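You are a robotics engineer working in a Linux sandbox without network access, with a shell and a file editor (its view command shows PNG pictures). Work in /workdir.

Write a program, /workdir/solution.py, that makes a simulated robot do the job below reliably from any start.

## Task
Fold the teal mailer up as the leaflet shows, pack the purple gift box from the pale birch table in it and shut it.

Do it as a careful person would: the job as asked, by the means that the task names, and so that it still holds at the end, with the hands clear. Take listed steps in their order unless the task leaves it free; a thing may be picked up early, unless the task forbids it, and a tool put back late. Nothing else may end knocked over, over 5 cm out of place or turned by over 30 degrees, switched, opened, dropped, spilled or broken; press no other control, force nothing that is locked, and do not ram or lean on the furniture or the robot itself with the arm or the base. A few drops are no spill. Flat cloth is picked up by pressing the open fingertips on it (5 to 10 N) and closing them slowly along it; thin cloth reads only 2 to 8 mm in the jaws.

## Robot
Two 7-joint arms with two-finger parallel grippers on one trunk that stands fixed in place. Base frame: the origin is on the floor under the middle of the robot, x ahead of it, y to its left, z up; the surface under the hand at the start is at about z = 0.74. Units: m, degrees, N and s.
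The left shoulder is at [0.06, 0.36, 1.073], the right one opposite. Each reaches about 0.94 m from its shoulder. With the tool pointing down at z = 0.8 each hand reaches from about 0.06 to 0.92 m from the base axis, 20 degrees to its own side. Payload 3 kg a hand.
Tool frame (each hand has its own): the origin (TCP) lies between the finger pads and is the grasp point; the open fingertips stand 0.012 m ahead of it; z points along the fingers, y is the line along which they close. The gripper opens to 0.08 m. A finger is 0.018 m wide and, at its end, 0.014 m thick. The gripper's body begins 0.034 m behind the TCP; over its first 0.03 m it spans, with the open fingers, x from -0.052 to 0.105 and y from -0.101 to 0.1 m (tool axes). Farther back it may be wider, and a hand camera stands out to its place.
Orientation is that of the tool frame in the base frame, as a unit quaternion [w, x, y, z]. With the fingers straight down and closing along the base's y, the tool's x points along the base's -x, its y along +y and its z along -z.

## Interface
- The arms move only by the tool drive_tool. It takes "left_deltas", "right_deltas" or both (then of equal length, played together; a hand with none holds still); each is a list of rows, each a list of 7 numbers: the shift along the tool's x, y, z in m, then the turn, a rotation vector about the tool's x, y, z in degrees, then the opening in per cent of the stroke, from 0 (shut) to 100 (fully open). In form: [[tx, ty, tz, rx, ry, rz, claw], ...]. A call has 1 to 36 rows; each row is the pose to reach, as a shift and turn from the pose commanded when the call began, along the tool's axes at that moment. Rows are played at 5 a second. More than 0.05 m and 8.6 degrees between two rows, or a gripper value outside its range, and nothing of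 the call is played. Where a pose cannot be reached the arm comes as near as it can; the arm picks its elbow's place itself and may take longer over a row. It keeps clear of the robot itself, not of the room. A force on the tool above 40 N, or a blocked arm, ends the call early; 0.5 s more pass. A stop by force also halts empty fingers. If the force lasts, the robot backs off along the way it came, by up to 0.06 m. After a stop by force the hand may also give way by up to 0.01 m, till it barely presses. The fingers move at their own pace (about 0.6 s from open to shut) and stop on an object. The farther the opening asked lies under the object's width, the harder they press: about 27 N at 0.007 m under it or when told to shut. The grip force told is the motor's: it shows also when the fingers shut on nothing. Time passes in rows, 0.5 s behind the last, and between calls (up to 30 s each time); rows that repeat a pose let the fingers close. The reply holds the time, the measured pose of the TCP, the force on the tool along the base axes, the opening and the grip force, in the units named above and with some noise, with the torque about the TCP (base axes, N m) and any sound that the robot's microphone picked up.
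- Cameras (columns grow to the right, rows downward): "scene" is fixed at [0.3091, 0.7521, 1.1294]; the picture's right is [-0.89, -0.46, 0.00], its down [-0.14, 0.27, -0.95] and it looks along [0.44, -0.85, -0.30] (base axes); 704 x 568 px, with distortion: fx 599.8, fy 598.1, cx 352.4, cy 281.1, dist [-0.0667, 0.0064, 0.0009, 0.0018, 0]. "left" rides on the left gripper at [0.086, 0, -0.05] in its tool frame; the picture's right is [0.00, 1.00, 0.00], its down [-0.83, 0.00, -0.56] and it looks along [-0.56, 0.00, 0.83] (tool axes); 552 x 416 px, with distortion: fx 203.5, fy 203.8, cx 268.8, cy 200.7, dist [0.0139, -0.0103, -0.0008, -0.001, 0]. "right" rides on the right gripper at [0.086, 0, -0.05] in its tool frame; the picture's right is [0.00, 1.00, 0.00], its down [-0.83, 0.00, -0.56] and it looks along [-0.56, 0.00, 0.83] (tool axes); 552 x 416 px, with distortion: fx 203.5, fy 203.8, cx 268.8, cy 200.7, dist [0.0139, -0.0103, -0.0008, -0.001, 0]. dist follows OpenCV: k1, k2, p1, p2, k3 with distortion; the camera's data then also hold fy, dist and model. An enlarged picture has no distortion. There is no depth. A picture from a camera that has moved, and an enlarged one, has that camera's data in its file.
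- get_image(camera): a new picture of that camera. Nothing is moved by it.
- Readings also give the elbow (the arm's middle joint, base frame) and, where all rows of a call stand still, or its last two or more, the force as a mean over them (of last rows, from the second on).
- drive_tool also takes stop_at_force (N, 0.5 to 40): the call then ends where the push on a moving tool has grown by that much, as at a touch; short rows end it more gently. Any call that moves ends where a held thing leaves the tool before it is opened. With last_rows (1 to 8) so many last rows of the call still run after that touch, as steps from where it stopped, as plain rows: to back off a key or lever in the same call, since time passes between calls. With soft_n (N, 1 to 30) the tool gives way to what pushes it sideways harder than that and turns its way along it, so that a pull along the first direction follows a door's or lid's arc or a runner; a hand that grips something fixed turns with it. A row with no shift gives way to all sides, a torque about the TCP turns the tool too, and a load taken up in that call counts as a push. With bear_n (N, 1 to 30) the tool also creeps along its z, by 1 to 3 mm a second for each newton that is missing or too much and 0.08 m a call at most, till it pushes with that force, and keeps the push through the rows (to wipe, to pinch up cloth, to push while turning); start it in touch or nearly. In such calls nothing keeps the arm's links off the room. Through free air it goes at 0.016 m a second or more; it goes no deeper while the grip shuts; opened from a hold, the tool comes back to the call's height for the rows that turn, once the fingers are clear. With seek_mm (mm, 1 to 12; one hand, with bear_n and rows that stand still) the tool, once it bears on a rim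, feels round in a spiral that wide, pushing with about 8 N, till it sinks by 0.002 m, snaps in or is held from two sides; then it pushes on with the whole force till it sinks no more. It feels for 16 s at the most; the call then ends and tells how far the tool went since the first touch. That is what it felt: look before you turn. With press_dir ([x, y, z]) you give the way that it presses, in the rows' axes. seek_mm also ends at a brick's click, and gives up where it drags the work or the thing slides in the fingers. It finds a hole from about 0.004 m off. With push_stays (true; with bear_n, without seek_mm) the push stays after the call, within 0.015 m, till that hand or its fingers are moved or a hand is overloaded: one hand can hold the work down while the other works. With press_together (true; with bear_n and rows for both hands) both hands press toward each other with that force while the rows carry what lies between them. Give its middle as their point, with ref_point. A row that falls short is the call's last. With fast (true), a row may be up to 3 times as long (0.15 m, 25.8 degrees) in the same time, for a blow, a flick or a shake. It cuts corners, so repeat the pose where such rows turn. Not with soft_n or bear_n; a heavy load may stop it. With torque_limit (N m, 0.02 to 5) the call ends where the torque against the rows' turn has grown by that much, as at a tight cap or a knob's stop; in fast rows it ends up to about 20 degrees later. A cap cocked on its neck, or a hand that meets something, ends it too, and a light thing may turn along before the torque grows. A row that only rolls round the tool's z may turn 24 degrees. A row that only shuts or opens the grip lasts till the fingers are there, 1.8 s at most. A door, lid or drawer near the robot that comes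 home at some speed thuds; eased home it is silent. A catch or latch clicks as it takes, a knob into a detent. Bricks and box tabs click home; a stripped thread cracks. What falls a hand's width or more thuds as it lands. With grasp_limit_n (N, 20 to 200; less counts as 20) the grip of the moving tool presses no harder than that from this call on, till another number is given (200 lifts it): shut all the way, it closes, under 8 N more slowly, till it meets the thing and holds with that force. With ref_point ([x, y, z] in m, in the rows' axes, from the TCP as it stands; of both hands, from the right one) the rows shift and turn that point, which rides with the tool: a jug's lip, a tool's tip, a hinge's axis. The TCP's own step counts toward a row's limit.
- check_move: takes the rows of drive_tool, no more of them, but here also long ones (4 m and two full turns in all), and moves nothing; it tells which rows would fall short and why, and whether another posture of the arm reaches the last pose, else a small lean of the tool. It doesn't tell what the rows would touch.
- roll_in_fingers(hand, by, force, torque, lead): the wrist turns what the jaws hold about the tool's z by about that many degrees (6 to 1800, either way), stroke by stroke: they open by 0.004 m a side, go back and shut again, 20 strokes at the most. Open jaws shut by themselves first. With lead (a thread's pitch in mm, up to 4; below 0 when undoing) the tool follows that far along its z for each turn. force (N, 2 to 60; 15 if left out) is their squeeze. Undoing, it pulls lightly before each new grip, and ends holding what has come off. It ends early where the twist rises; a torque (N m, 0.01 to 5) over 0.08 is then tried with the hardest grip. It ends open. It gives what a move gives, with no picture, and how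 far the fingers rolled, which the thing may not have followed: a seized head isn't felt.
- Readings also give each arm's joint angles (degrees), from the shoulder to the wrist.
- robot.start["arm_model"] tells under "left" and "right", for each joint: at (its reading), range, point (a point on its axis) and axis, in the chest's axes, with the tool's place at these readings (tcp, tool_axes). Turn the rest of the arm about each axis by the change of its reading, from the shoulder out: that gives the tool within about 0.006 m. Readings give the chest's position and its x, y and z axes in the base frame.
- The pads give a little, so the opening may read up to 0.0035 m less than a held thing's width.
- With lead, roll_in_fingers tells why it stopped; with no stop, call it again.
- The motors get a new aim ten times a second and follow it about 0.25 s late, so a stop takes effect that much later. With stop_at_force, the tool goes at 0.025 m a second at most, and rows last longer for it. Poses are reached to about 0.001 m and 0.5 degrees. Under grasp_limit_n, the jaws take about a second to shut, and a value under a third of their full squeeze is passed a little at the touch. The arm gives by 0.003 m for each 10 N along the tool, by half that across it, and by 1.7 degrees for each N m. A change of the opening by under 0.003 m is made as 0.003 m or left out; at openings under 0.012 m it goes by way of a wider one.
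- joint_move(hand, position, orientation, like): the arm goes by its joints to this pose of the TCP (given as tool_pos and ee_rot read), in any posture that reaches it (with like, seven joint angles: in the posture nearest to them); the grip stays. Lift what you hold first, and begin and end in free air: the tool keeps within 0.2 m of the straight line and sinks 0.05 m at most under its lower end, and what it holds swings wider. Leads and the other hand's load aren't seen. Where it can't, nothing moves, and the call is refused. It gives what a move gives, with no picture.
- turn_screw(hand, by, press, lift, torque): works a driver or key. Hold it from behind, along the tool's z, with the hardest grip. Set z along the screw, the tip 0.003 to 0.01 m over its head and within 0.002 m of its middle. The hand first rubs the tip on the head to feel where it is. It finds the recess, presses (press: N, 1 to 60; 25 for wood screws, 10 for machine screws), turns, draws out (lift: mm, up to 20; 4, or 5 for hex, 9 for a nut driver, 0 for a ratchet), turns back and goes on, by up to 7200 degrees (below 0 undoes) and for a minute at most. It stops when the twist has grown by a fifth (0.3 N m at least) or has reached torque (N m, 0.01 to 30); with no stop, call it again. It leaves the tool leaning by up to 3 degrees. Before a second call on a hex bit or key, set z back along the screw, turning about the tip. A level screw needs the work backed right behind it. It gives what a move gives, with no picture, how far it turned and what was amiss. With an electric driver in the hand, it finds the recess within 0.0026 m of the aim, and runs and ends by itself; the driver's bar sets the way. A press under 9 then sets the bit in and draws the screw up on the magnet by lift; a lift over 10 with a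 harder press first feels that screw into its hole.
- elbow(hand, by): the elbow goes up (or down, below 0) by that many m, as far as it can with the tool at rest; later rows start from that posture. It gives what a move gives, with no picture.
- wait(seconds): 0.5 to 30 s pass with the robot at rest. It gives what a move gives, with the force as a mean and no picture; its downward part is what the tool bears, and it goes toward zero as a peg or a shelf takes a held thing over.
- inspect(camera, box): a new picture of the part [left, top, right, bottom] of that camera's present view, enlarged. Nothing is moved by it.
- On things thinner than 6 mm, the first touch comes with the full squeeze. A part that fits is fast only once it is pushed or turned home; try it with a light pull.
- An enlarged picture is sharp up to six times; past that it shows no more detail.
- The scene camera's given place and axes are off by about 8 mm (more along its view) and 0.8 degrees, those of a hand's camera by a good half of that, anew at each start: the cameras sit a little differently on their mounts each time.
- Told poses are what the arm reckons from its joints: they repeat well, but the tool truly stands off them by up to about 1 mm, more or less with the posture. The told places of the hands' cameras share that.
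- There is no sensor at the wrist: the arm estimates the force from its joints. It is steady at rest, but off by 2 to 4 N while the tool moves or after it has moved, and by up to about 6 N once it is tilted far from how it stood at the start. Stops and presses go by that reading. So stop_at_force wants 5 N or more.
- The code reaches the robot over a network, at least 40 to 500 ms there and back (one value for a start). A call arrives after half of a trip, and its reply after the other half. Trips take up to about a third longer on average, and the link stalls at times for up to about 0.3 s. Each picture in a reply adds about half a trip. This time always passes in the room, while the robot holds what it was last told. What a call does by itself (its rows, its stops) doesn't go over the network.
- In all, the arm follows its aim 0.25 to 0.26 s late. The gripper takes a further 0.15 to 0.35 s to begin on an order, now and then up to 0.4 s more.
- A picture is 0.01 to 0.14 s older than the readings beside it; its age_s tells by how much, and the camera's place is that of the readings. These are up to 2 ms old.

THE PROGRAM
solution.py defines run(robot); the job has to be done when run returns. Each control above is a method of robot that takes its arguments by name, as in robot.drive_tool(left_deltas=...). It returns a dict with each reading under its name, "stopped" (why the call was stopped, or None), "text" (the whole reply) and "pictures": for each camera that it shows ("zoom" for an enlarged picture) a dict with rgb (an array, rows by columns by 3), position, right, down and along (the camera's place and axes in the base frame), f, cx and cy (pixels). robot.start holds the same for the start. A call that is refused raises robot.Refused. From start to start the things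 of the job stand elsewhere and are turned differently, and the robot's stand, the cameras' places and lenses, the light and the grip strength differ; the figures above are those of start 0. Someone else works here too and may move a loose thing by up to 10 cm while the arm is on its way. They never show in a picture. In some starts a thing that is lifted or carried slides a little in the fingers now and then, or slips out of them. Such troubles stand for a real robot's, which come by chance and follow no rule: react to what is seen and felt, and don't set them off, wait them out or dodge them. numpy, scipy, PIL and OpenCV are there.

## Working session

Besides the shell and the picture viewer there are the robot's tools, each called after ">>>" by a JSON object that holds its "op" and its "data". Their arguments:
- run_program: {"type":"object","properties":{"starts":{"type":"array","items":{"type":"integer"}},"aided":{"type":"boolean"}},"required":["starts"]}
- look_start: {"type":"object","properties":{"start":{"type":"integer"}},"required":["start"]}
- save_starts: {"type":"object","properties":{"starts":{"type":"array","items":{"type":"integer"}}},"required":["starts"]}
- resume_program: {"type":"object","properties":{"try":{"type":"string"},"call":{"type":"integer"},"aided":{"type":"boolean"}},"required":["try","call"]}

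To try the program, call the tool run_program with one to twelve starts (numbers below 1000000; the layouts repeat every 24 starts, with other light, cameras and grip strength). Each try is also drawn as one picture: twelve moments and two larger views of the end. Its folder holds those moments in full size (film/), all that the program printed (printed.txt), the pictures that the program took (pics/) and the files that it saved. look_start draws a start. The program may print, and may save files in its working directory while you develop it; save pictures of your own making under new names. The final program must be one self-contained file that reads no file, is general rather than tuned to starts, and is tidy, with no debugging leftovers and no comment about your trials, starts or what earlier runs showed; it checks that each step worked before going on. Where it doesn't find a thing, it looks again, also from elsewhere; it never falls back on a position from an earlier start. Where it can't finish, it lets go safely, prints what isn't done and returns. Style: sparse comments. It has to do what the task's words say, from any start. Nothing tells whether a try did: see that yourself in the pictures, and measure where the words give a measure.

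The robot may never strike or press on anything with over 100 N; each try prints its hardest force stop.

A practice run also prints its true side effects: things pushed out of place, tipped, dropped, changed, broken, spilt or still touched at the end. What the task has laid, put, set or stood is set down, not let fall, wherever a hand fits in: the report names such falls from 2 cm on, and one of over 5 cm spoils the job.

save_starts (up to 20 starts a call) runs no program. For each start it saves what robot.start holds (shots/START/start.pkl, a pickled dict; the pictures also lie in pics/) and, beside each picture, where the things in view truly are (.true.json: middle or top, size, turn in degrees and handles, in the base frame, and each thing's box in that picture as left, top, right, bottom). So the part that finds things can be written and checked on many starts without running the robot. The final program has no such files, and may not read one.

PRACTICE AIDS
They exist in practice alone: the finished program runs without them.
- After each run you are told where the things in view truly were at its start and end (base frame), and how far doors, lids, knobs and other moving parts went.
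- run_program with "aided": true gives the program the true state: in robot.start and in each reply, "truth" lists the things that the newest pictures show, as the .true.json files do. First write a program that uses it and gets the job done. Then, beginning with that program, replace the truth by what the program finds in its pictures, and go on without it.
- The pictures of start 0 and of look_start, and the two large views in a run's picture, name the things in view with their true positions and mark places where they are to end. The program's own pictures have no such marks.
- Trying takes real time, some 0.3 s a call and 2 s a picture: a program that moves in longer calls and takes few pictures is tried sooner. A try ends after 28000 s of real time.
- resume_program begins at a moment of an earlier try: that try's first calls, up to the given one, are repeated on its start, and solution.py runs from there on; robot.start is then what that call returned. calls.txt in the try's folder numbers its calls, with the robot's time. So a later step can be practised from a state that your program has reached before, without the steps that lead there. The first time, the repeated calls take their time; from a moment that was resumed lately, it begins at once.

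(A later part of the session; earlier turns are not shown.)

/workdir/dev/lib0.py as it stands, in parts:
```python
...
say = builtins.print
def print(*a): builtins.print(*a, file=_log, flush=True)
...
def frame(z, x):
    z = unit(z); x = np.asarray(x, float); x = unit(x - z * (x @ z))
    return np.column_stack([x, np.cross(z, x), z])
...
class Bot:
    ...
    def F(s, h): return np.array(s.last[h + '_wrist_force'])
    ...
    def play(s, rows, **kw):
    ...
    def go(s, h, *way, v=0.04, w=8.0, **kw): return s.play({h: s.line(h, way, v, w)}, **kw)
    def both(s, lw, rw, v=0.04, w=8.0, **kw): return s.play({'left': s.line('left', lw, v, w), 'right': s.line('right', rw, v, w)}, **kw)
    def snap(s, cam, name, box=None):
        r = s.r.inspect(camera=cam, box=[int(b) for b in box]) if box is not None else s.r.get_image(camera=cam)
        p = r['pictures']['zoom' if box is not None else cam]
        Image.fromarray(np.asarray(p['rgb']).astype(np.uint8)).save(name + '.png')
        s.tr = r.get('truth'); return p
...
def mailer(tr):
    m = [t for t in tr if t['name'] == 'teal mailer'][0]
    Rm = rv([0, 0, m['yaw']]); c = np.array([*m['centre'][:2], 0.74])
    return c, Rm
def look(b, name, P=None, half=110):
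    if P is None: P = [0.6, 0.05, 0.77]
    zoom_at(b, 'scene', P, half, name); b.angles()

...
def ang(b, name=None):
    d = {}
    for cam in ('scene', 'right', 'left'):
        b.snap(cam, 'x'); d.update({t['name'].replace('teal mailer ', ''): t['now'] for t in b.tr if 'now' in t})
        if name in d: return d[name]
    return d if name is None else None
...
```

```bash
cd /workdir; cat dev/geo.py; cat dev/mont.py; ls shots/0 shots/0/pics; python3 -c "
import json;d=json.load(open('shots/0/pics/000_scene.true.json'));print(json.dumps(d)[:3000])"
```

```text
import numpy as np, cv2, pickle, itertools
from scipy.spatial.transform import Rotation as Rot
from scipy.spatial import ConvexHull
np.set_printoptions(precision=4, suppress=True, linewidth=200)
def rv(v): return Rot.from_rotvec(np.radians(v)).as_matrix()
def unit(v): v=np.asarray(v,float); return v/np.linalg.norm(v)
def frame(z,x):
    z=unit(z); x=np.asarray(x,float); x=unit(x-z*(x@z)); return np.column_stack([x,np.cross(z,x),z])
def q2R(q): return Rot.from_quat([q[1], q[2], q[3], q[0]]).as_matrix()
def box(x,y,z): return np.array(list(itertools.product(x,y,z)),float)
def cyl(a,b,r,n=12):
    a=np.array(a,float);b=np.array(b,float); d=unit(b-a); F=frame(d,[0.3,0.5,0.81]); t=np.arange(n)*2*np.pi/n
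    ring=r*(np.outer(np.cos(t),F[:,0])+np.outer(np.sin(t),F[:,1])); return np.vstack([a+ring,b+ring])
CAMR=np.array([[0,1,0],[-0.83,0,-0.56],[-0.56,0,0.83]]).T
def hand(w):
    P={}
    for s,n in((1,'f+'),(-1,'f-')):
        o=w/2
        P[n+'tip']=box((-0.009,0.009),(s*o,s*(o+0.0135)),(0.012,-0.006))
        P[n]=np.vstack([box((-0.009,0.009),(s*(o+0.006),s*(o+0.0135)),(-0.005,)),box((-0.0105,0.0105),(s*(o+0.012),s*(o+0.026)),(-0.024,)),box((-0.0105,0.0105),(s*(o+0.004),s*(o+0.026)),(-0.036,))])
    P['body']=np.vstack([box((-0.016,0.016),(-0.098,0.098),(-0.034,)),box((-0.02,0.02),(-0.102,0.102),(-0.045,)),box((-0.027,0.027),(-0.102,0.102),(-0.085,)),box((-0.031,0.031),(-0.09,0.09),(-0.105,))])
    P['blk']=box((-0.052,-0.025),(-0.02,0.02),(-0.046,-0.09))
    P['cam']=box((-0.0125,0.0125),(-0.0125,0.0125),(-0.027,-0.002))@CAMR.T+[0.086,0,-0.05]
    P['stalk']=cyl([0.03,0,-0.1],[0.09,0,-0.062],0.006,6)
    P['pilot']=box((-0.04,0.04),(-0.09,-0.03),(-0.105,-0.145))
    P['cable']=box((-0.015,0.015),(0.03,0.102),(-0.1,-0.127))
    P['l7']=cyl([0,0,-0.1],[0,0,-0.16],0.045)
    return P
AM=pickle.load(open('/workdir/shots/0/start.pkl','rb'))['arm_model']
CH=np.array([0,0,1.0731])
def fk(h,q):
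    m=AM[h]; R=np.eye(3); t=np.zeros(3); pts=[];axs=[];Ts=[]
    for i in range(7):
        a=R@unit(m['axis'][i]); p=R@np.array(m['point'][i])+t
        pts.append(p+CH); axs.append(a)
        Q=Rot.from_rotvec(a*np.radians(q[i]-m['at'][i])).as_matrix()
        R=Q@R; t=Q@(t-p)+p
    Rt=Rot.from_matrix(np.array(m['tool_axes']).T).as_matrix()
    return R@np.array(m['tcp'])+t+CH, R@Rt, np.array(pts), np.array(axs)
def ik(h,p,R,q0=None,it=100):
    m=AM[h]; q=np.array(m['at'] if q0 is None else q0,float); rg=np.array(m['range']); mid=rg.mean(1); half=(rg[:,1]-rg[:,0])/2
    for k in range(it):
        pp,RR,pts,axs=fk(h,q)
        e=np.r_[p-pp,0.3*Rot.from_matrix(R@RR.T).as_rotvec()]
        J=np.vstack([np.cross(axs,pp-pts).T,0.3*axs.T])
        n=np.linalg.norm(e)
        if n>0.1:e*=0.1/n
        Ji=J.T@np.linalg.inv(J@J.T+1e-4*np.eye(6))
        u=(q-mid)/half
        dq=Ji@e+(np.eye(7)-Ji@J)@(-0.15*u**5-0.02*np.radians(q-m['at'])*[0,0,1,0,0,0,0])*(k<it-10)
        q=np.clip(q+np.degrees(dq),rg[:,0],rg[:,1])
        if n<2e-4 and np.abs(dq).max()<2e-3:break
    return q,n,np.min(np.minimum(q-rg[:,0],rg[:,1]-q))
def links(h,q):
    p,R,pts,axs=fk(h,q); P={}
    w=pts[5]; f=p-R[:,2]*0.207; a6=axs[5]
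    P['l6']=np.vstack([cyl(f+R[:,2]*0.05,f-R[:,2]*0.075,0.046),cyl(w-a6*0.05,w+a6*0.05,0.05)])
    d=unit(w-pts[3]); sg=1
    P['l5']=np.vstack([cyl(w,w+sg*a6*0.125,0.05),cyl(w-d*0.2,w-d*0.2+sg*a6*0.08,0.04)])
    P['l5b']=cyl(w-d*0.15,pts[3],0.06)
    u=R@unit([1,-1,0])
    return P
def proj(p,P):
    d=np.asarray(P)-p['position']; w=d@p['along']; x=(d@p['right'])/w; y=(d@p['down'])/w
    k1,k2,p1,p2,k3=p.get('dist',np.zeros(5)); r2=x*x+y*y; f=1+k1*r2+k2*r2*r2
    return np.stack([(x*f+2*p1*x*y+p2*(r2+2*x*x))*p['f']+p['cx'],(y*f+p1*(r2+2*y*y)+2*p2*x*y)*p.get('fy',p['f'])+p['cy']],-1)

from scipy.optimize import nnls
def dist(A,B):
    ca,cb=A.mean(0),B.mean(0)
    g=np.linalg.norm(ca-cb)-np.linalg.norm(A-ca,axis=1).max()-np.linalg.norm(B-cb,axis=1).max()
    if g>0.04: return g
    W=30.0; na,nb=len(A),len(B)
    Mx=np.vstack([np.hstack([(A-ca).T,-(B-ca).T]),W*np.r_[np.ones(na),np.zeros(nb)],W*np.r_[np.zeros(na),np.ones(nb)]])
    x,r=nnls(Mx,np.array([0,0,0,W,W]),maxiter=2000); return np.linalg.norm(Mx[:3]@x)
def world(h,p,R,w=0.0,arm=True,q0=None):
    P={k:v@R.T+p for k,v in hand(w).items()}; info=None
    if arm:
        q,e,mg=ik(h,p,R,q0); P.update(links(h,q)); info=(q.round(0),round(e,4),round(mg))
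    return P,info
def closest(A,B,n=3):
    return [(round(1000*d,1),a,b) for d,a,b in sorted((dist(A[a],B[b]),a,b) for a in A for b in B)[:n]]
def low(A,n=3): return sorted((round(float(v[:,2].min()-0.74)*1000,1),k) for k,v in A.items() if not k.startswith('f'))[:n]
import sys, cv2, numpy as np, glob, os
def mont(files, out, cols=3, w=640):
    ims=[]
    for f in files:
        im=cv2.imread(f); h=int(im.shape[0]*w/im.shape[1]); im=cv2.resize(im,(w,h),interpolation=cv2.INTER_AREA if w<im.shape[1] else cv2.INTER_CUBIC)
        cv2.putText(im,os.path.basename(f)[:-4],(4,18),0,0.6,(0,255,255),2); ims.append(im)
    h=max(i.shape[0] for i in ims)
    ims=[cv2.copyMakeBorder(i,0,h-i.shape[0],0,0,0) for i in ims]
    while len(ims)%cols: ims.append(np.zeros_like(ims[0]))
    cv2.imwrite(out,np.vstack([np.hstack(ims[i:i+cols]) for i in range(0,len(ims),cols)]))
if __name__=='__main__':
    d=sorted(glob.glob('/workdir/runs/*'))[-1] if sys.argv[1]=='last' else glob.glob('/workdir/runs/'+sys.argv[1]+'*')[0]
    cols=int(sys.argv[2]); w=int(sys.argv[3]); fs=[]
    for p in sys.argv[4:]: fs+=sorted(glob.glob(d+'/'+p+'.png'))
    print(d,len(fs)); mont(fs,'/workdir/tmp/m.png',cols,w)
shots/0:
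pics
start.pkl

shots/0/pics:
000_left.json
000_left.png
000_left.true.json
000_right.json
000_right.png
000_right.true.json
000_scene.json
000_scene.png
000_scene.true.json
{"time_s": 0.0, "things": [{"name": "teal mailer", "centre": [0.604, 0.042, 0.741], "size": [0.171, 0.102, 0.002], "yaw": -89.0, "tilt": 0, "foot_top_z": [0.74, 0.742], "box": [334, 345, 448, 409]}, {"name": "gift box", "centre": [0.67, -0.192, 0.75], "size": [0.089, 0.051, 0.021], "yaw": -89.0, "tilt": 0, "foot_top_z": [0.74, 0.761], "box": [389, 294, 435, 324]}, {"name": "teal mailer inside", "top": [0.608, 0.042, 0.742], "size": [0.132, 0.076], "yaw": -89.0}, {"name": "gift box", "centre": [0.69, -0.28, 0.75], "size": [0.089, 0.051, 0.021], "yaw": 3.0, "tilt": 0, "foot_top_z": [0.74, 0.761], "box": [393, 281, 446, 305]}, {"name": "teal mailer left inner wall", "centre": [0.602, 0.198, 0.741], "handles": [[0.602, 0.211, 0.741]], "moves": "turns", "axis": [1.0, 0.01, 0.0], "pivot": [0.602, 0.176, 0.741], "now": 0.0, "shut_open": [90.0, 0.0], "box": [302, 408, 388, 444]}, {"name": "teal mailer left wall top", "centre": [0.602, 0.174, 0.741], "moves": "turns", "axis": [1.0, 0.01, 0.0], "pivot": [0.602, 0.171, 0.741], "now": 0.0, "shut_open": [90.0, 0.0], "box": [317, 406, 389, 426]}, {"name": "teal mailer right inner wall", "centre": [0.605, -0.114, 0.741], "handles": [[0.605, -0.128, 0.741]], "moves": "turns", "axis": [-1.0, -0.01, 0.0], "pivot": [0.605, -0.093, 0.741], "now": 0.0, "shut_open": [90.0, 0.0], "box": [399, 325, 462, 345]}, {"name": "teal mailer left outer wall", "centre": [0.603, 0.15, 0.741], "moves": "turns", "axis": [1.0, 0.01, 0.0], "pivot": [0.603, 0.127, 0.741], "now": -0.0, "shut_open": [90.0, 0.0], "box": [317, 391, 405, 426]}, {"name": "teal mailer right wall top", "centre": [0.605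, -0.091, 0.741], "moves": "turns", "axis": [-1.0, -0.01, 0.0], "pivot": [0.605, -0.088, 0.741], "now": 0.0, "shut_open": [90.0, 0.0], "box": [397, 334, 456, 346]}, {"name": "teal mailer left back ear", "centre": [0.674, 0.147, 0.741], "handles": [[0.67, 0.165, 0.741]], "moves": "turns", "axis": [1.0, 0.01, 0.0], "pivot": [0.676, 0.126, 0.741], "now": 0.0, "shut_open": [90.0, 0.0], "box": [299, 383, 333, 406]}, {"name": "teal mailer left front ear", "centre": [0.531, 0.146, 0.741], "handles": [[0.535, 0.163, 0.741]], "moves": "turns", "axis": [1.0, 0.01, 0.0], "pivot": [0.529, 0.124, 0.741], "now": -0.0, "shut_open": [90.0, 0.0], "box": [394, 408, 437, 432]}, {"name": "teal mailer right outer wall", "centre": [0.605, -0.066, 0.741], "moves": "turns", "axis": [-1.0, -0.01, 0.0], "pivot": [0.604, -0.044, 0.741], "now": -0.0, "shut_open": [90.0, 0.0], "box": [386, 334, 457, 357]}, {"name": "gift box", "centre": [0.69, 0.4, 0.75], "size": [0.089, 0.051, 0.021], "yaw": 5.0, "tilt": 0, "foot_top_z": [0.74, 0.761], "box": [113, 458, 221, 528]}, {"name": "teal mailer right front ear", "centre": [0.533, -0.064, 0.741], "handles": [[0.537, -0.081, 0.741]], "moves": "turns", "axis": [-1.0, -0.01, 0.0], "pivot": [0.531, -0.042, 0.741], "now": -0.0, "shut_open": [90.0, 0.0], "box": [449, 346, 478, 362]}, {"name": "teal mailer right back ear", "centre": [0.676,
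```

View /workdir/start0/pics/000_scene.png

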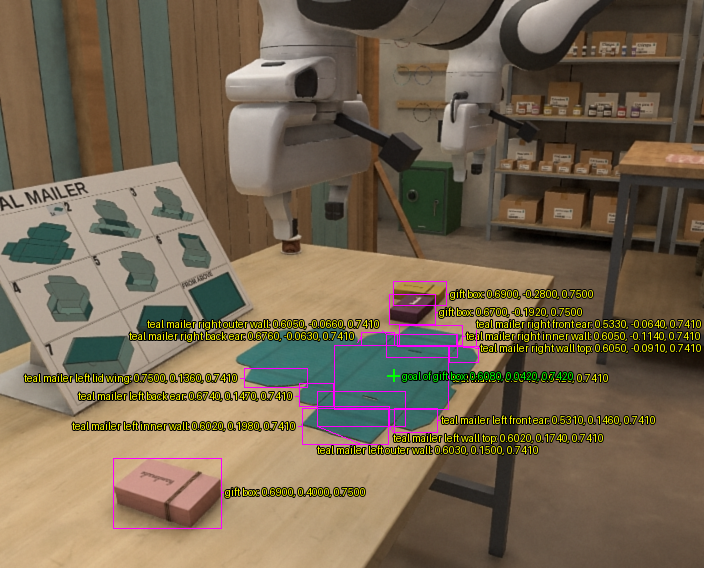

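```bash
cd /workdir; ls runs/014_start0 runs/014_start0/film runs/003_start0 runs/004_start0 runs/005_start0 tmp | head -150; cat runs/014_start0/printed.txt
```

```text
runs/003_start0:
calls.txt
film
film.png
pics
printed.txt
solution.py
z0.png
z1.png
z2.png
z3.png
z4.png
z5.png
z6.png

runs/004_start0:
a0.png
a1.png
a2.png
a3.png
a4.png
a5.png
a6.pkl
a6.png
a70.pkl
a70.png
a71.pkl
a71.png
a72.pkl
a72.png
a73.pkl
a73.png
calls.txt
film
film.png
pics
printed.txt
solution.py

runs/005_start0:
b0.png
b1.png
b21.png
b22.png
b23.png
b24.png
b25.png
b26.png
calls.txt
film
film.png
pics
printed.txt
solution.py

runs/014_start0:
calls.txt
film
film.png
log.txt
pics
printed.txt
solution.py
x.png

runs/014_start0/film:
00_77s.png
01_84s.png
02_95s.png
03_104s.png
04_115s.png
05_126s.png
06_138s.png
07_152s.png
08_166s.png
09_171s.png
10_187s.png
11_221s.png

tmp:
lay0.png
lay1.png
m.png
15 held 10.2 [-1.4, -1.0, -2.7] free None None [ 0.001 -0.001]
30 held 16.6 [-4.0, -0.9, -3.9] free None None [ 0.003 -0.001]
45 held 38.9 [-2.8, -1.6, -1.5] free 18.2 [1.0, 0.6, 1.5] [ 0.003 -0.001]
60 held 54.4 [-5.0, -1.3, 0.7] free 27.0 [0.6, -1.4, 1.6] [ 0.003 -0.001]
75 held 70.7 [-3.4, 1.6, 0.1] free 36.9 [1.0, -0.2, 1.2] [ 0.003 -0.001]
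90 held 86.7 [-2.8, -1.1, -0.4] free 45.8 [-0.2, -0.6, 0.7] [ 0.003 -0.001]
105 held 101.0 [-3.5, 0.2, 2.0] free 54.6 [0.4, 0.4, 1.6] [ 0.003 -0.001]
120 held 118.9 [-2.6, 0.4, 2.0] free 65.2 [0.5, -0.4, 1.5] [ 0.003 -0.001]
135 held 135.6 [-1.6, 0.3, 2.4] free 75.7 [1.5, 1.1, 1.8] [ 0.003 -0.001]
150 held 146.4 [-5.0, -0.2, 6.2] free 84.2 [0.0, -0.2, 1.5] [ 0.003 -0.001]
84.2
```

```bash
cd /workdir; python3 dev/mont.py 003 3 560 'z*'; cp tmp/m.png tmp/m1.png; python3 dev/mont.py 014 3 560 'film/0[7-9]*' 'film/1*' x
```

```text
/workdir/runs/003_start0 7
/workdir/runs/014_start0 6
```

View /workdir/tmp/m1.png

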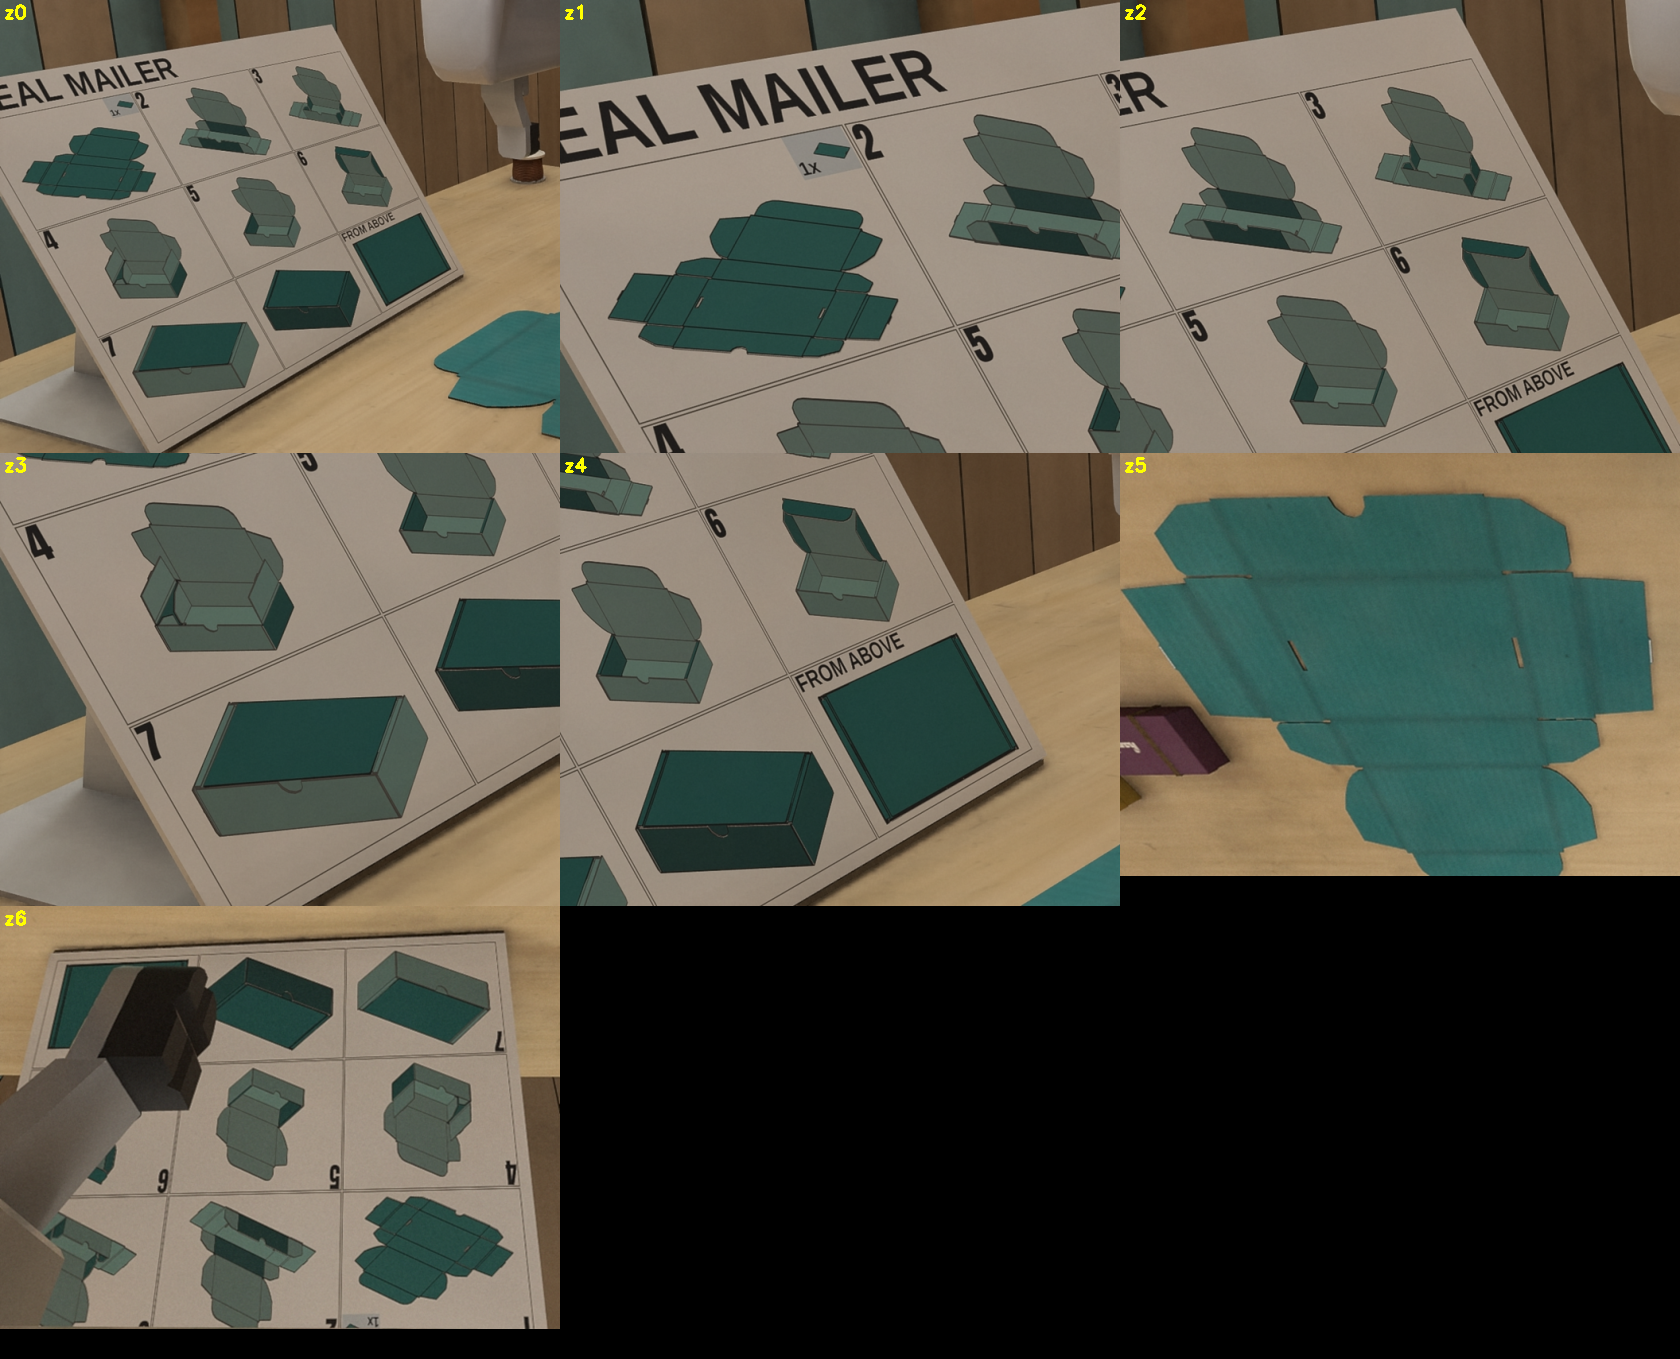

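View /workdir/tmp/m.png

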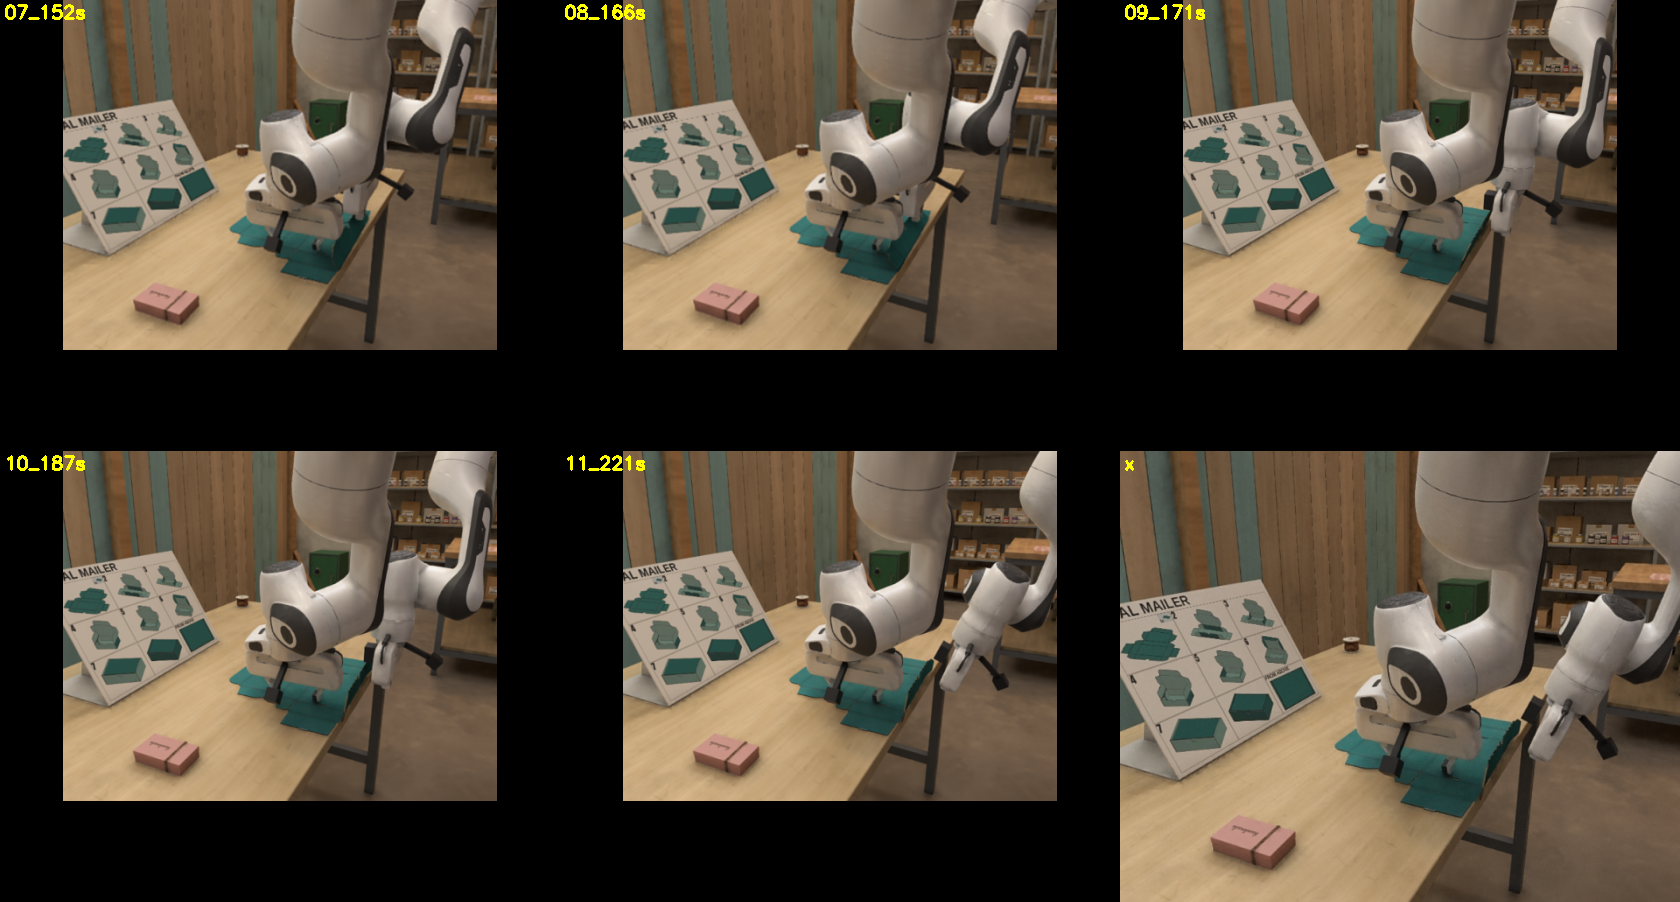

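```bash
cd /workdir; for i in 4 5 6 7; do echo "--- e$i"; cat dev/e$i.py; done; for r in 008 009 010 011; do echo "-- $r"; cut -c1-220 runs/${r}_start0/printed.txt | tail -12; done
```

```text
--- e4
def main(robot):
    b = Bot(robot); h = 'left'
    c, M = mailer(robot.start['truth'])
    o = c + M @ [-0.04, -0.051, 0]; u = M @ [0, -1, 0]; Z = np.array([0, 0, 1.0]); ax = np.cross(u, Z)
    R0 = frame(-Z, M @ [-1, 0, 0]); T = 0.0015
    def pose(roll, w, d, z):
        """inner finger's pad at u=-d, lowest corner at height z"""
        Q = rv(ax * roll); d += 0.0135
        if roll < 0: z += 0.0135 * np.sin(np.radians(-roll))
        return o - u * d + Z * z + Q @ (u * (0.0135 + w / 2) + Z * 0.012), Q @ R0, w / 0.0008
    b.go(h, (o + [0, 0.1, 0.15], R0), pose(-1.2, 0.08, 0.031, 0.02))
    b.go(h, pose(-1.2, 0.08, 0.031, 0.005))
    b.go(h, pose(-1.2, 0.08, 0.031, -0.001), v=0.002)
    b.play({h: [pose(-1.2, w, d, -0.001) for w, d in ((0.076, 0.031), (0.072, 0.030))]})
    look(b, 'c0', o, 70)
    rows = [pose(roll, 0.069 - 0.0032 * i, 0.028 - 0.0024 * i, -0.001) for i, roll in enumerate((-1.2, -1.2, 0, 2, 4, 7, 10, 13, 15, 17))]
    b.play({h: rows})
    look(b, 'c1', o, 70)
    for roll, w, d in ((15, 0.03, 0.004), (10, 0.015, 0.003), (0, 0.0, 0.001)):
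        b.go(h, pose(roll, w, d, -0.001), w=3)
        look(b, f'd{b.n:02}', o, 70)
    p, R, g = pose(0, 0.0, 0.001, 0.001)
    b.go(h, (p, R, 40), (p, R, 40), (p, R, 40), (p + Z * 0.06, R, 40), v=0.02)
    look(b, f'd{b.n:02}', o, 70)
    robot.wait(seconds=10); look(b, f'd{b.n:02}w', o, 70)
--- e5
def main(robot):
    b = Bot(robot); h = 'left'; Z = np.array([0, 0, 1.0])
    c, M = mailer(robot.start['truth'])
    R0 = frame(-Z, M @ [-1, 0, 0])
    b.go(h, (c + [0, 0.1, 0.15], R0), (c + Z * 0.03,))
    b.go(h, (c + Z * 0.018,)); b.go(h, (c + Z * 0.0105,), v=0.002)
    b.go(h, (c + Z * 0.0105 + [-0.065, 0, 0],), v=0.01)
    b.go(h, (c + Z * 0.06 + [-0.065, 0, 0],))
    look(b, 'c0', c - [0.1, 0, 0], 90); c, M = mailer(b.tr)
    o = c + M @ [-0.04, -0.051, 0.00075]; u = M @ [0, -1, 0]; ax = np.cross(u, Z)
    def pose(A, w, r=0.04, off=0):
        Q = rv(ax * (A - 90))
        return o + Q @ (Z * r + u * off), Q @ R0, w / 0.0008
    b.go(h, pose(45, 0.08, 0.1), pose(45, 0.08, 0.07, 0.02), pose(45, 0.08, 0.03, 0.02), v=0.02)
    look(b, 'c1', o, 90)
    b.play({h: [pose(45, w, 0.03, w / 4) for w in np.linspace(0.08, 0, 11)]}, grasp_limit_n=20)
    look(b, 'c2', o, 90)
    for A in (45, 70, 90, 105, 120):
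        b.go(h, pose(A, 0, 0.038), w=4)
        print('HELD', A); look(b, f'd{A:03}', o, 90)
        b.go(h, pose(A, 0.06, 0.038), pose(A, 0.06, 0.038), pose(A, 0.06, 0.038), pose(A-20, 0.06, 0.038), w=4)
        look(b, f'f{A:03}', o, 90)
        robot.wait(seconds=10); b.snap('scene', 'x'); b.angles()
        b.go(h, pose(A, 0.06, 0.038), w=4)
        b.play({h: [pose(A, w, 0.038) for w in np.linspace(0.06, 0, 8)]})
--- e6
def ang(b, name):
    b.snap('scene', 'x'); d = {t['name'].replace('teal mailer ', ''): t['now'] for t in b.tr if 'now' in t}
    if name not in d:
        b.snap('right', 'x'); d = {t['name'].replace('teal mailer ', ''): t['now'] for t in b.tr if 'now' in t}
    return d.get(name)
def main(robot):
    b = Bot(robot)
    c, M = mailer(robot.start['truth'])
    W = lambda x, y, z: c + M @ np.array([x, y, z])
    Rl = M @ frame([np.tan(np.radians(12)), 0, -1], [-1, 0, 0]); Rr = M @ frame([0, 0, -1], [0, -1, 0]); X = 0.065
    b.both([(W(-0.07, 0.035, 0.1), Rl, 0)], [(W(X, -0.11, 0.1), Rr, 0)])
    b.both([(W(-0.07, 0.035, 0.019),)], [(W(X, -0.11, 0.016),)])
    b.both([(W(-0.07, 0.035, 0.009),)], [(W(X, -0.11, 0.012),)], v=0.002)
    b.go('right', (W(X, -0.105, 0.012),), v=0.002)
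    for y in (-0.104, -0.103, -0.102, -0.101): b.go('right', (W(X, y, 0.012),))
    for i in range(1, 8):
        b.go('right', (W(X, -0.101 + 0.0008 * i, 0.012 + 0.003 * i),), v=0.0016)
        a = ang(b, 'front wall'); print('A', a, mailer(b.tr)[0])
    look(b, 'c1', W(0,-0.05,0.01), 80)
    if a < 5: return
    c, M = mailer(b.tr); L = 0.044
    for A in (45, 60, 90, 110, 130, 150):
        a = np.radians(A)
        z = 0.02 if A <= 90 else 0.036 * np.sin(a)
        y = -0.051 - (L * np.cos(a) if A <= 90 else z / np.tan(a)) - 0.009 - 0.001
        if A > 45: b.go('right', (W(X, -0.11, 0.012 + 0.002),),(W(X, -0.10, 0.012 + 0.004),), v=0.008)
        b.go('right', (W(X, min(y,-0.066), 0.012 + 0.02),), (W(X, y, 0.012 + z),), v=0.006)
        h = ang(b, 'front wall')
        b.go('right', (W(X, min(y,-0.066), 0.012 + 0.03),),(W(X, -0.11, 0.012 + 0.02),), v=0.01)
        f = ang(b, 'front wall'); robot.wait(seconds=10); g = ang(b, 'front wall')
        say(A, 'held', h, 'free', f, 'later', g, mailer(b.tr)[0])
--- e7
def main(robot):
    b = Bot(robot); h = 'left'
    c, M = mailer(robot.start['truth'])
    sg = 1
    for tilt, dz, g, v in ((0, 0.001, 100, 0.005), (0, 0.006, 100, 0.005), (0, 0.003, 100, 0.002), (15, 0.003, 100, 0.005), (15, 0.003, 100, 0.005), (30, 0.003, 100, 0.005), (30, 0.003, 100, 0.005), (0, 0.003, 0, 0.005)):
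        R = rv([0, tilt, 0]) @ DOWN
        z0 = 0.0022 + 0.012 * np.cos(np.radians(tilt)) + 0.008 * np.sin(np.radians(tilt))
        b.go(h, (c + Z * 0.05, R, g), (c + Z * (z0 + 0.004),)); b.go(h, (c + Z * (z0 - dz),), v=0.002)
        F0 = b.F(h); p0 = b.pose(h)[0]; c0, _ = where(b)
        b.go(h, (c + Z * (z0 - dz) + [0, sg * 0.04, 0],), v=v); F1 = b.F(h); p1 = b.pose(h)[0]
        b.go(h, (b.cmd[h][0] + Z * 0.03,))
        c, M = where(b); say(tilt, dz, g, v, F0, F1, (p1 - p0)[:2], (c - c0)[:2], round(p0[2], 4)); sg = -sg
    for i in range(4):
        if c[0] < 0.536: break
        b.go(h, (c + Z * 0.04, DOWN, 100), (c + Z * 0.018,)); b.go(h, (c + Z * 0.0115,), v=0.002)
        b.go(h, (np.array([0.53, 0.05, 0.7515]),), v=0.01); b.go(h, (b.cmd[h][0] + Z * 0.03,)); c, M = where(b)
    say(c)
-- 008
-- 009
-- 010
ABORT left hand out of reach, approached as far as the arm can: row 4 (row 4: joint 5, 6 at its end (1 is at the shoulder); short by 0.003 m and 4.0 degrees)
-- 011
```

```bash
cd /workdir; python3 -c "
import pickle,numpy as np
d=pickle.load(open('shots/0/start.pkl','rb'))
print(d.keys()); print(d['arm_model']); print({k:(v if k!='rgb' else v.shape) for k,v in d['pictures']['left'].items()})"
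```

```text
dict_keys(['stopped', 'text', 'time_s', 'left_tool_pos', 'left_ee_rot', 'left_wrist_force', 'left_moment', 'left_width', 'left_finger_force', 'left_joint angles', 'left_elbow', 'right_tool_pos', 'right_ee_rot', 'right_wrist_force', 'right_moment', 'right_width', 'right_finger_force', 'right_joint angles', 'right_elbow', 'chest position', 'chest axes', 'pictures', 'arm_model'])
{'left': {'at': [5.55, 4.91, 5.38, 122.25, -0.52, 52.87, 11.2], 'range': [[-164.0, 164.0], [-99.0, 99.0], [-164.0, 164.0], [6.0, 174.0], [-164.0, 164.0], [-33.0, 179.0], [-209.0, 119.0]], 'point': [[0.06, 0.36, 0.0], [0.06, 0.36, 0.0], [0.0869, 0.3574, 0.3148], [0.1676, 0.3418, 0.3078], [0.5169, 0.2731, 0.1417], [0.5169, 0.2731, 0.1417], [0.6032, 0.2559, 0.0347]], 'axis': [[0.0, 0.0, -1.0], [0.0968, 0.9953, 0.0], [-0.0853, 0.0083, -0.9963], [0.1893, 0.9819, -0.008], [-0.7818, 0.1557, 0.6037], [0.1947, 0.9809, -0.0008], [0.0003, 0.0008, 1.0]], 'slides': [False, False, False, False, False, False, False], 'tcp': [0.6031, 0.2558, -0.0653], 'tool_axes': [[-1.0, 0.0005, 0.0003], [0.0005, 1.0, -0.0008], [-0.0003, -0.0008, -1.0]]}, 'right': {'at': [9.48, 4.5, 4.58, 124.3, -0.48, 51.24, 14.29], 'range': [[-164.0, 164.0], [-99.0, 99.0], [-164.0, 164.0], [6.0, 174.0], [-164.0, 164.0], [-33.0, 179.0], [-209.0, 119.0]], 'point': [[0.06, -0.36, 0.0], [0.06, -0.36, 0.0], [0.0845, -0.3559, 0.315], [0.1642, -0.3359, 0.3086], [0.5045, -0.2496, 0.1323], [0.5045, -0.2496, 0.1323], [0.5897, -0.2279, 0.0253]], 'axis': [[0.0, 0.0, 1.0], [-0.1648, 0.9863, 0.0], [0.0774, 0.0129, 0.9969], [-0.2427, 0.9701, 0.0063], [0.7553, 0.193, -0.6264], [-0.2478, 0.9688, -0.0003], [-0.0003, -0.0004, -1.0]], 'slides': [False, False, False, False, False, False, False], 'tcp': [0.5897, -0.2279, -0.0747], 'tool_axes': [[-1.0, -0.001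, 0.0003], [-0.001, 1.0, -0.0004], [-0.0003, -0.0004, -1.0]]}}
{'position': array([0.5169, 0.256 , 1.0582]), 'right': array([-2.e-04,  1.e+00, -8.e-04]), 'down': array([8.273e-01, 6.000e-04, 5.618e-01]), 'along': array([ 5.618e-01, -5.000e-04, -8.273e-01]), 'f': 203.5, 'cx': 268.8, 'cy': 200.7, 'fy': 203.8, 'dist': array([ 0.0139, -0.0103, -0.0008, -0.001 ,  0.    ]), 'model': 'radial', 'age_s': 0.044, 'rgb': (416, 552, 3)}
```

```bash
cd /workdir; cat > dev/e9.py <<'EOF'
def allang(b):
    d = {}; c = None
    for cam in ('scene', 'right', 'left'):
        b.snap(cam, 'x'); d.update({t['name'].replace('teal mailer ', ''): t['now'] for t in b.tr if 'now' in t})
        for t in b.tr:
            if t['name'] == 'teal mailer': c = (t['centre'], t['yaw'], t['tilt'])
    return {''.join(w[0] for w in k.split()): v for k, v in d.items() if abs(v) > 1}, c
def main(robot):
    b = Bot(robot)
    c, M = mailer(robot.start['truth'])
    W = lambda x, y, z: c + M @ np.array([x, y, z])
    Rl = M @ frame([0, -np.tan(np.radians(12)), -1], [0, 1, 0])
    Rr = M @ frame([0, 0, -1], [0, -1, 0])
    b.go('left', (W(-0.15, 0.08, 0.15), M @ frame([0, 0, -1], [-1, 0, 0])), (W(0, 0.085, 0.1), Rl, 100))
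    b.both([(W(0, 0.085, 0.019),)], [(W(0, -0.11, 0.1), Rr, 30), (W(0, -0.109, 0.016),)])
    b.both([(W(0, 0.085, 0.009),)], [(W(0, -0.109, 0.0113),)], v=0.002)
    for y in (-0.105, -0.104, -0.103, -0.102): b.go('right', (W(0, y, 0.0113),), v=0.001)
    for i in range(1, 6):
        b.go('right', (W(0, -0.102 + 0.0008 * i, 0.0113 + 0.003 * i),), v=0.0016)
        say(i, b.F('right'), ang(b, 'front wall'))
    look(b, 'c1', W(0, -0.05, 0.01), 80)
    if ang(b, 'front wall') < 5: return
    L = 0.044
    def at(A, lean=0, over=0.006):
        a = np.radians(A); Rr = M @ frame([0, np.tan(np.radians(lean)), -1], [0, -1, 0])
        if A + lean <= 90: e = W(0, -0.051 - L * np.cos(a), L * np.sin(a)) + Rr[:, 2] * over * min(1, (A - 15) / 30)
        else: e = W(0, -0.051 - (L - over) * np.cos(a), (L - over) * np.sin(a))
        return e + Rr @ [0.009, 0, -0.012], Rr, 30
    prev = 30
    for A in (60, 90, 110, 120, 130, 140, 150, 160):
        b.play({'right': [at(a, min(10, (a - 30) / 4)) for a in np.arange(prev, A + 0.1, 5)]}); prev = A
        say(A, b.F('right'), *allang(b))
    look(b, 'c2', W(0, -0.05, 0.01), 80)
    b.play({'right': [at(a, 10) for a in np.arange(160, 60, -10)]})
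    say(*allang(b))
    b.both([(b.cmd['left'][0] + Z * 0.15,)], [(b.cmd['right'][0] + Z * 0.1,)])
    look(b, 'c3', W(0, -0.05, 0.01), 80)
EOF
cat dev/lib0.py dev/e9.py > solution.py
```

```text
(no output)
```

>>> {"op": "run_program", "data": {"starts": [0], "aided": true}}

```text
start 0: the program ran to its end; ended at 15 s after 8 calls; force stops 0; side effects: po box back is still touched; picture: runs/015_start0/film.png
truly, at the start (base frame, m): teal mailer middle [0.604, 0.042, 0.741], turned -89.0 degrees; gift box middle [0.67, -0.192, 0.75], turned -89.0 degrees; teal mailer inside top [0.608, 0.042, 0.742], turned -89.0 degrees; gift box middle [0.69, -0.28, 0.75], turned 3.0 degrees; teal mailer left inner wall middle [0.602, 0.198, 0.741], turned to 0.0 degrees (shut 90.0, open 0.0); teal mailer left wall top middle [0.602, 0.174, 0.741], turned to 0.0 degrees (shut 90.0, open 0.0); teal mailer right inner wall middle [0.605, -0.114, 0.741], turned to 0.0 degrees (shut 90.0, open 0.0); teal mailer left outer wall middle [0.603, 0.15, 0.741], turned to -0.0 degrees (shut 90.0, open 0.0); teal mailer right wall top middle [0.605, -0.091, 0.741], turned to 0.0 degrees (shut 90.0, open 0.0); teal mailer left back ear middle [0.674, 0.147, 0.741], turned to 0.0 degrees (shut 90.0, open 0.0); teal mailer left front ear middle [0.531, 0.146, 0.741], turned to -0.0 degrees (shut 90.0, open 0.0); teal mailer right outer wall middle [0.605, -0.066, 0.741], turned to -0.0 degrees (shut 90.0, open 0.0); gift box middle [0.69, 0.4, 0.75], turned 5.0 degrees; teal mailer right front ear middle [0.533, -0.064, 0.741], turned to -0.0 degrees (shut 90.0, open 0.0); teal mailer right back ear middle [0.676, -0.063, 0.741], turned to 0.0 degrees (shut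 90.0, open 0.0); teal mailer left lid wing middle [0.75, 0.136, 0.741], turned to 0.0 degrees (shut 90.0, open 0.0)
truly, at the end (base frame, m): teal mailer middle [0.604, 0.042, 0.741], turned -89.0 degrees; gift box middle [0.67, -0.192, 0.75], turned -89.0 degrees; teal mailer inside top [0.608, 0.042, 0.742], turned -89.0 degrees; teal mailer back wall middle [0.677, 0.042, 0.741], turned to -0.0 degrees (shut 90.0, open 0.0); teal mailer front wall middle [0.532, 0.041, 0.741], turned to -0.0 degrees (shut 90.0, open 0.0); teal mailer lid middle [0.749, 0.043, 0.741], turned to 0.0 degrees (shut 90.0, open 0.0); teal mailer left back ear middle [0.675, 0.147, 0.741], turned to 0.0 degrees (shut 90.0, open 0.0); teal mailer right back ear middle [0.677, -0.063, 0.741], turned to 0.0 degrees (shut 90.0, open 0.0); teal mailer right front ear middle [0.534, -0.064, 0.741], turned to 0.0 degrees (shut 90.0, open 0.0); teal mailer left front ear middle [0.532, 0.146, 0.741], turned to 0.0 degrees (shut 90.0, open 0.0); teal mailer left lid wing middle [0.751, 0.136, 0.741], turned to 0.1 degrees (shut 90.0, open 0.0); teal mailer right lid wing middle [0.752, -0.05, 0.741], turned to 0.1 degrees (shut 90.0, open 0.0); teal mailer tuck flap middle [0.818, 0.043, 0.741], turned to -0.0 degrees (shut 90.0, open 0.0); teal mailer left outer wall middle [0.603, 0.149, 0.741], turned to 0.0 degrees (shut 90.0, open 0.0); teal mailer right outer wall middle [0.605, -0.066, 0.741], turned to 0.0 degrees (shut 90.0, open 0.0); teal mailer left wall top middle [0.603, 0.174, 0.741], turned to -0.0 degrees (shut 90.0, open 0.0)
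truly, parts that move: teal mailer left inner wall turns from 90 (shut) to 0 (open) degrees: 0 at the start, 0 to 0 on the way, 0 at the end; teal mailer left wall top turns from 90 (shut) to 0 (open) degrees: 0 at the start, 0 to 0 on the way, -0 at the end; teal mailer right inner wall turns from 90 (shut) to 0 (open) degrees: 0 at the start, 0 to 0 on the way, 0 at the end; teal mailer left outer wall turns from 90 (shut) to 0 (open) degrees: -0 at the start, -0 to -0 on the way, 0 at the end; teal mailer right wall top turns from 90 (shut) to 0 (open) degrees: 0 at the start, 0 to 0 on the way, 0 at the end; teal mailer left back ear turns from 90 (shut) to 0 (open) degrees: 0 at the start, 0 to 0 on the way, 0 at the end; teal mailer left front ear turns from 90 (shut) to 0 (open) degrees: -0 at the start, -0 to -0 on the way, 0 at the end; teal mailer right outer wall turns from 90 (shut) to 0 (open) degrees: -0 at the start, -0 to -0 on the way, 0 at the end
ABORT right hand out of reach, approached as far as the arm can: row 2 (row 2: the arm would meet the other arm; short by 0.003 m and 0.0 degrees)
```

```bash
cd /workdir; cut -c1-330 runs/015_start0/log.txt | tail -8; ls runs/015_start0/film; python3 dev/mont.py last 2 700 'film/11*' 'film/09*'
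```

```text
#2 t=8.4  l p=[0.6883 0.0427 0.7594] err=[-0.7 -0.8  0.4] ang=[ 0.2  0.1 -0.1] F=[ 0.5  0.6 -1.8] M=[0.22, -0.06, -0.08] w=0.0799 g=0.1 r p=[0.4952 0.0404 0.7565] err=[0.2 0.3 0.5] ang=[0.2 0.  0. ] F=[0.9 0.6 1.5] M=[-0.09, 0.15, 0.07] w=0.0244 g=0.1
#3 t=10.0  l p=[0.6893 0.0428 0.7562] err=[ 0.3 -0.7  7.2] ang=[-0.  -0.1 -0.2] F=[-4.9  1.1 12.9] M=[0.07, -0.17, -0.08] w=0.0799 g=0.0 r p=[0.4952 0.0401 0.7521] err=[0.2 0.  0.8] ang=[0.1 0.  0. ] F=[ 0.8 -0.5  3.7] M=[-0.12, 0.18, 0.14] w=0.0244 g=0.4
#4 t=11.4  r p=[0.498  0.0403 0.7522] err=[-1.   0.1  0.9] ang=[-0.   0.1  0. ] F=[-2.  -0.3  2.4] M=[0.01, 0.0, 0.22] w=0.0241 g=0.0
#5 t=12.2  r p=[0.4983 0.0402 0.7522] err=[-1.7  0.   0.9] ang=[ 0.   0.  -0.1] F=[-2.3 -0.7  3.5] M=[-0.02, 0.09, 0.22] w=0.0244 g=0.0
#6 t=13.0  r p=[0.4983 0.0402 0.7522] err=[-2.7 -0.   0.9] ang=[ 0.   0.  -0.1] F=[-2.4 -0.7  3.5] M=[-0.02, 0.09, 0.24] w=0.0244 g=0.1
#7 t=13.8  r p=[0.4983 0.0402 0.7522] err=[-3.7 -0.   0.9] ang=[ 0.   0.  -0.1] F=[-2.3 -0.7  3.6] M=[-0.01, 0.08, 0.21] w=0.0244 g=0.0
#8 t=14.7  r p=[0.4983 0.0402 0.7522] err=[-4.5 -0.  -2.1] ang=[ 0.   0.  -0.1] F=[-2.3 -0.7  3.6] M=[-0.01, 0.08, 0.22] w=0.0244 g=0.1
   > right hand out of reach, approached as far as the arm can: row 2 (row 2: the arm would meet the other arm; short by 0.003 m and 0.0 degrees)
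00_0s.png
01_0s.png
02_5s.png
03_5s.png
04_5s.png
05_5s.png
06_11s.png
07_11s.png
08_11s.png
09_11s.png
10_15s.png
11_15s.png
/workdir/runs/015_start0 2
```

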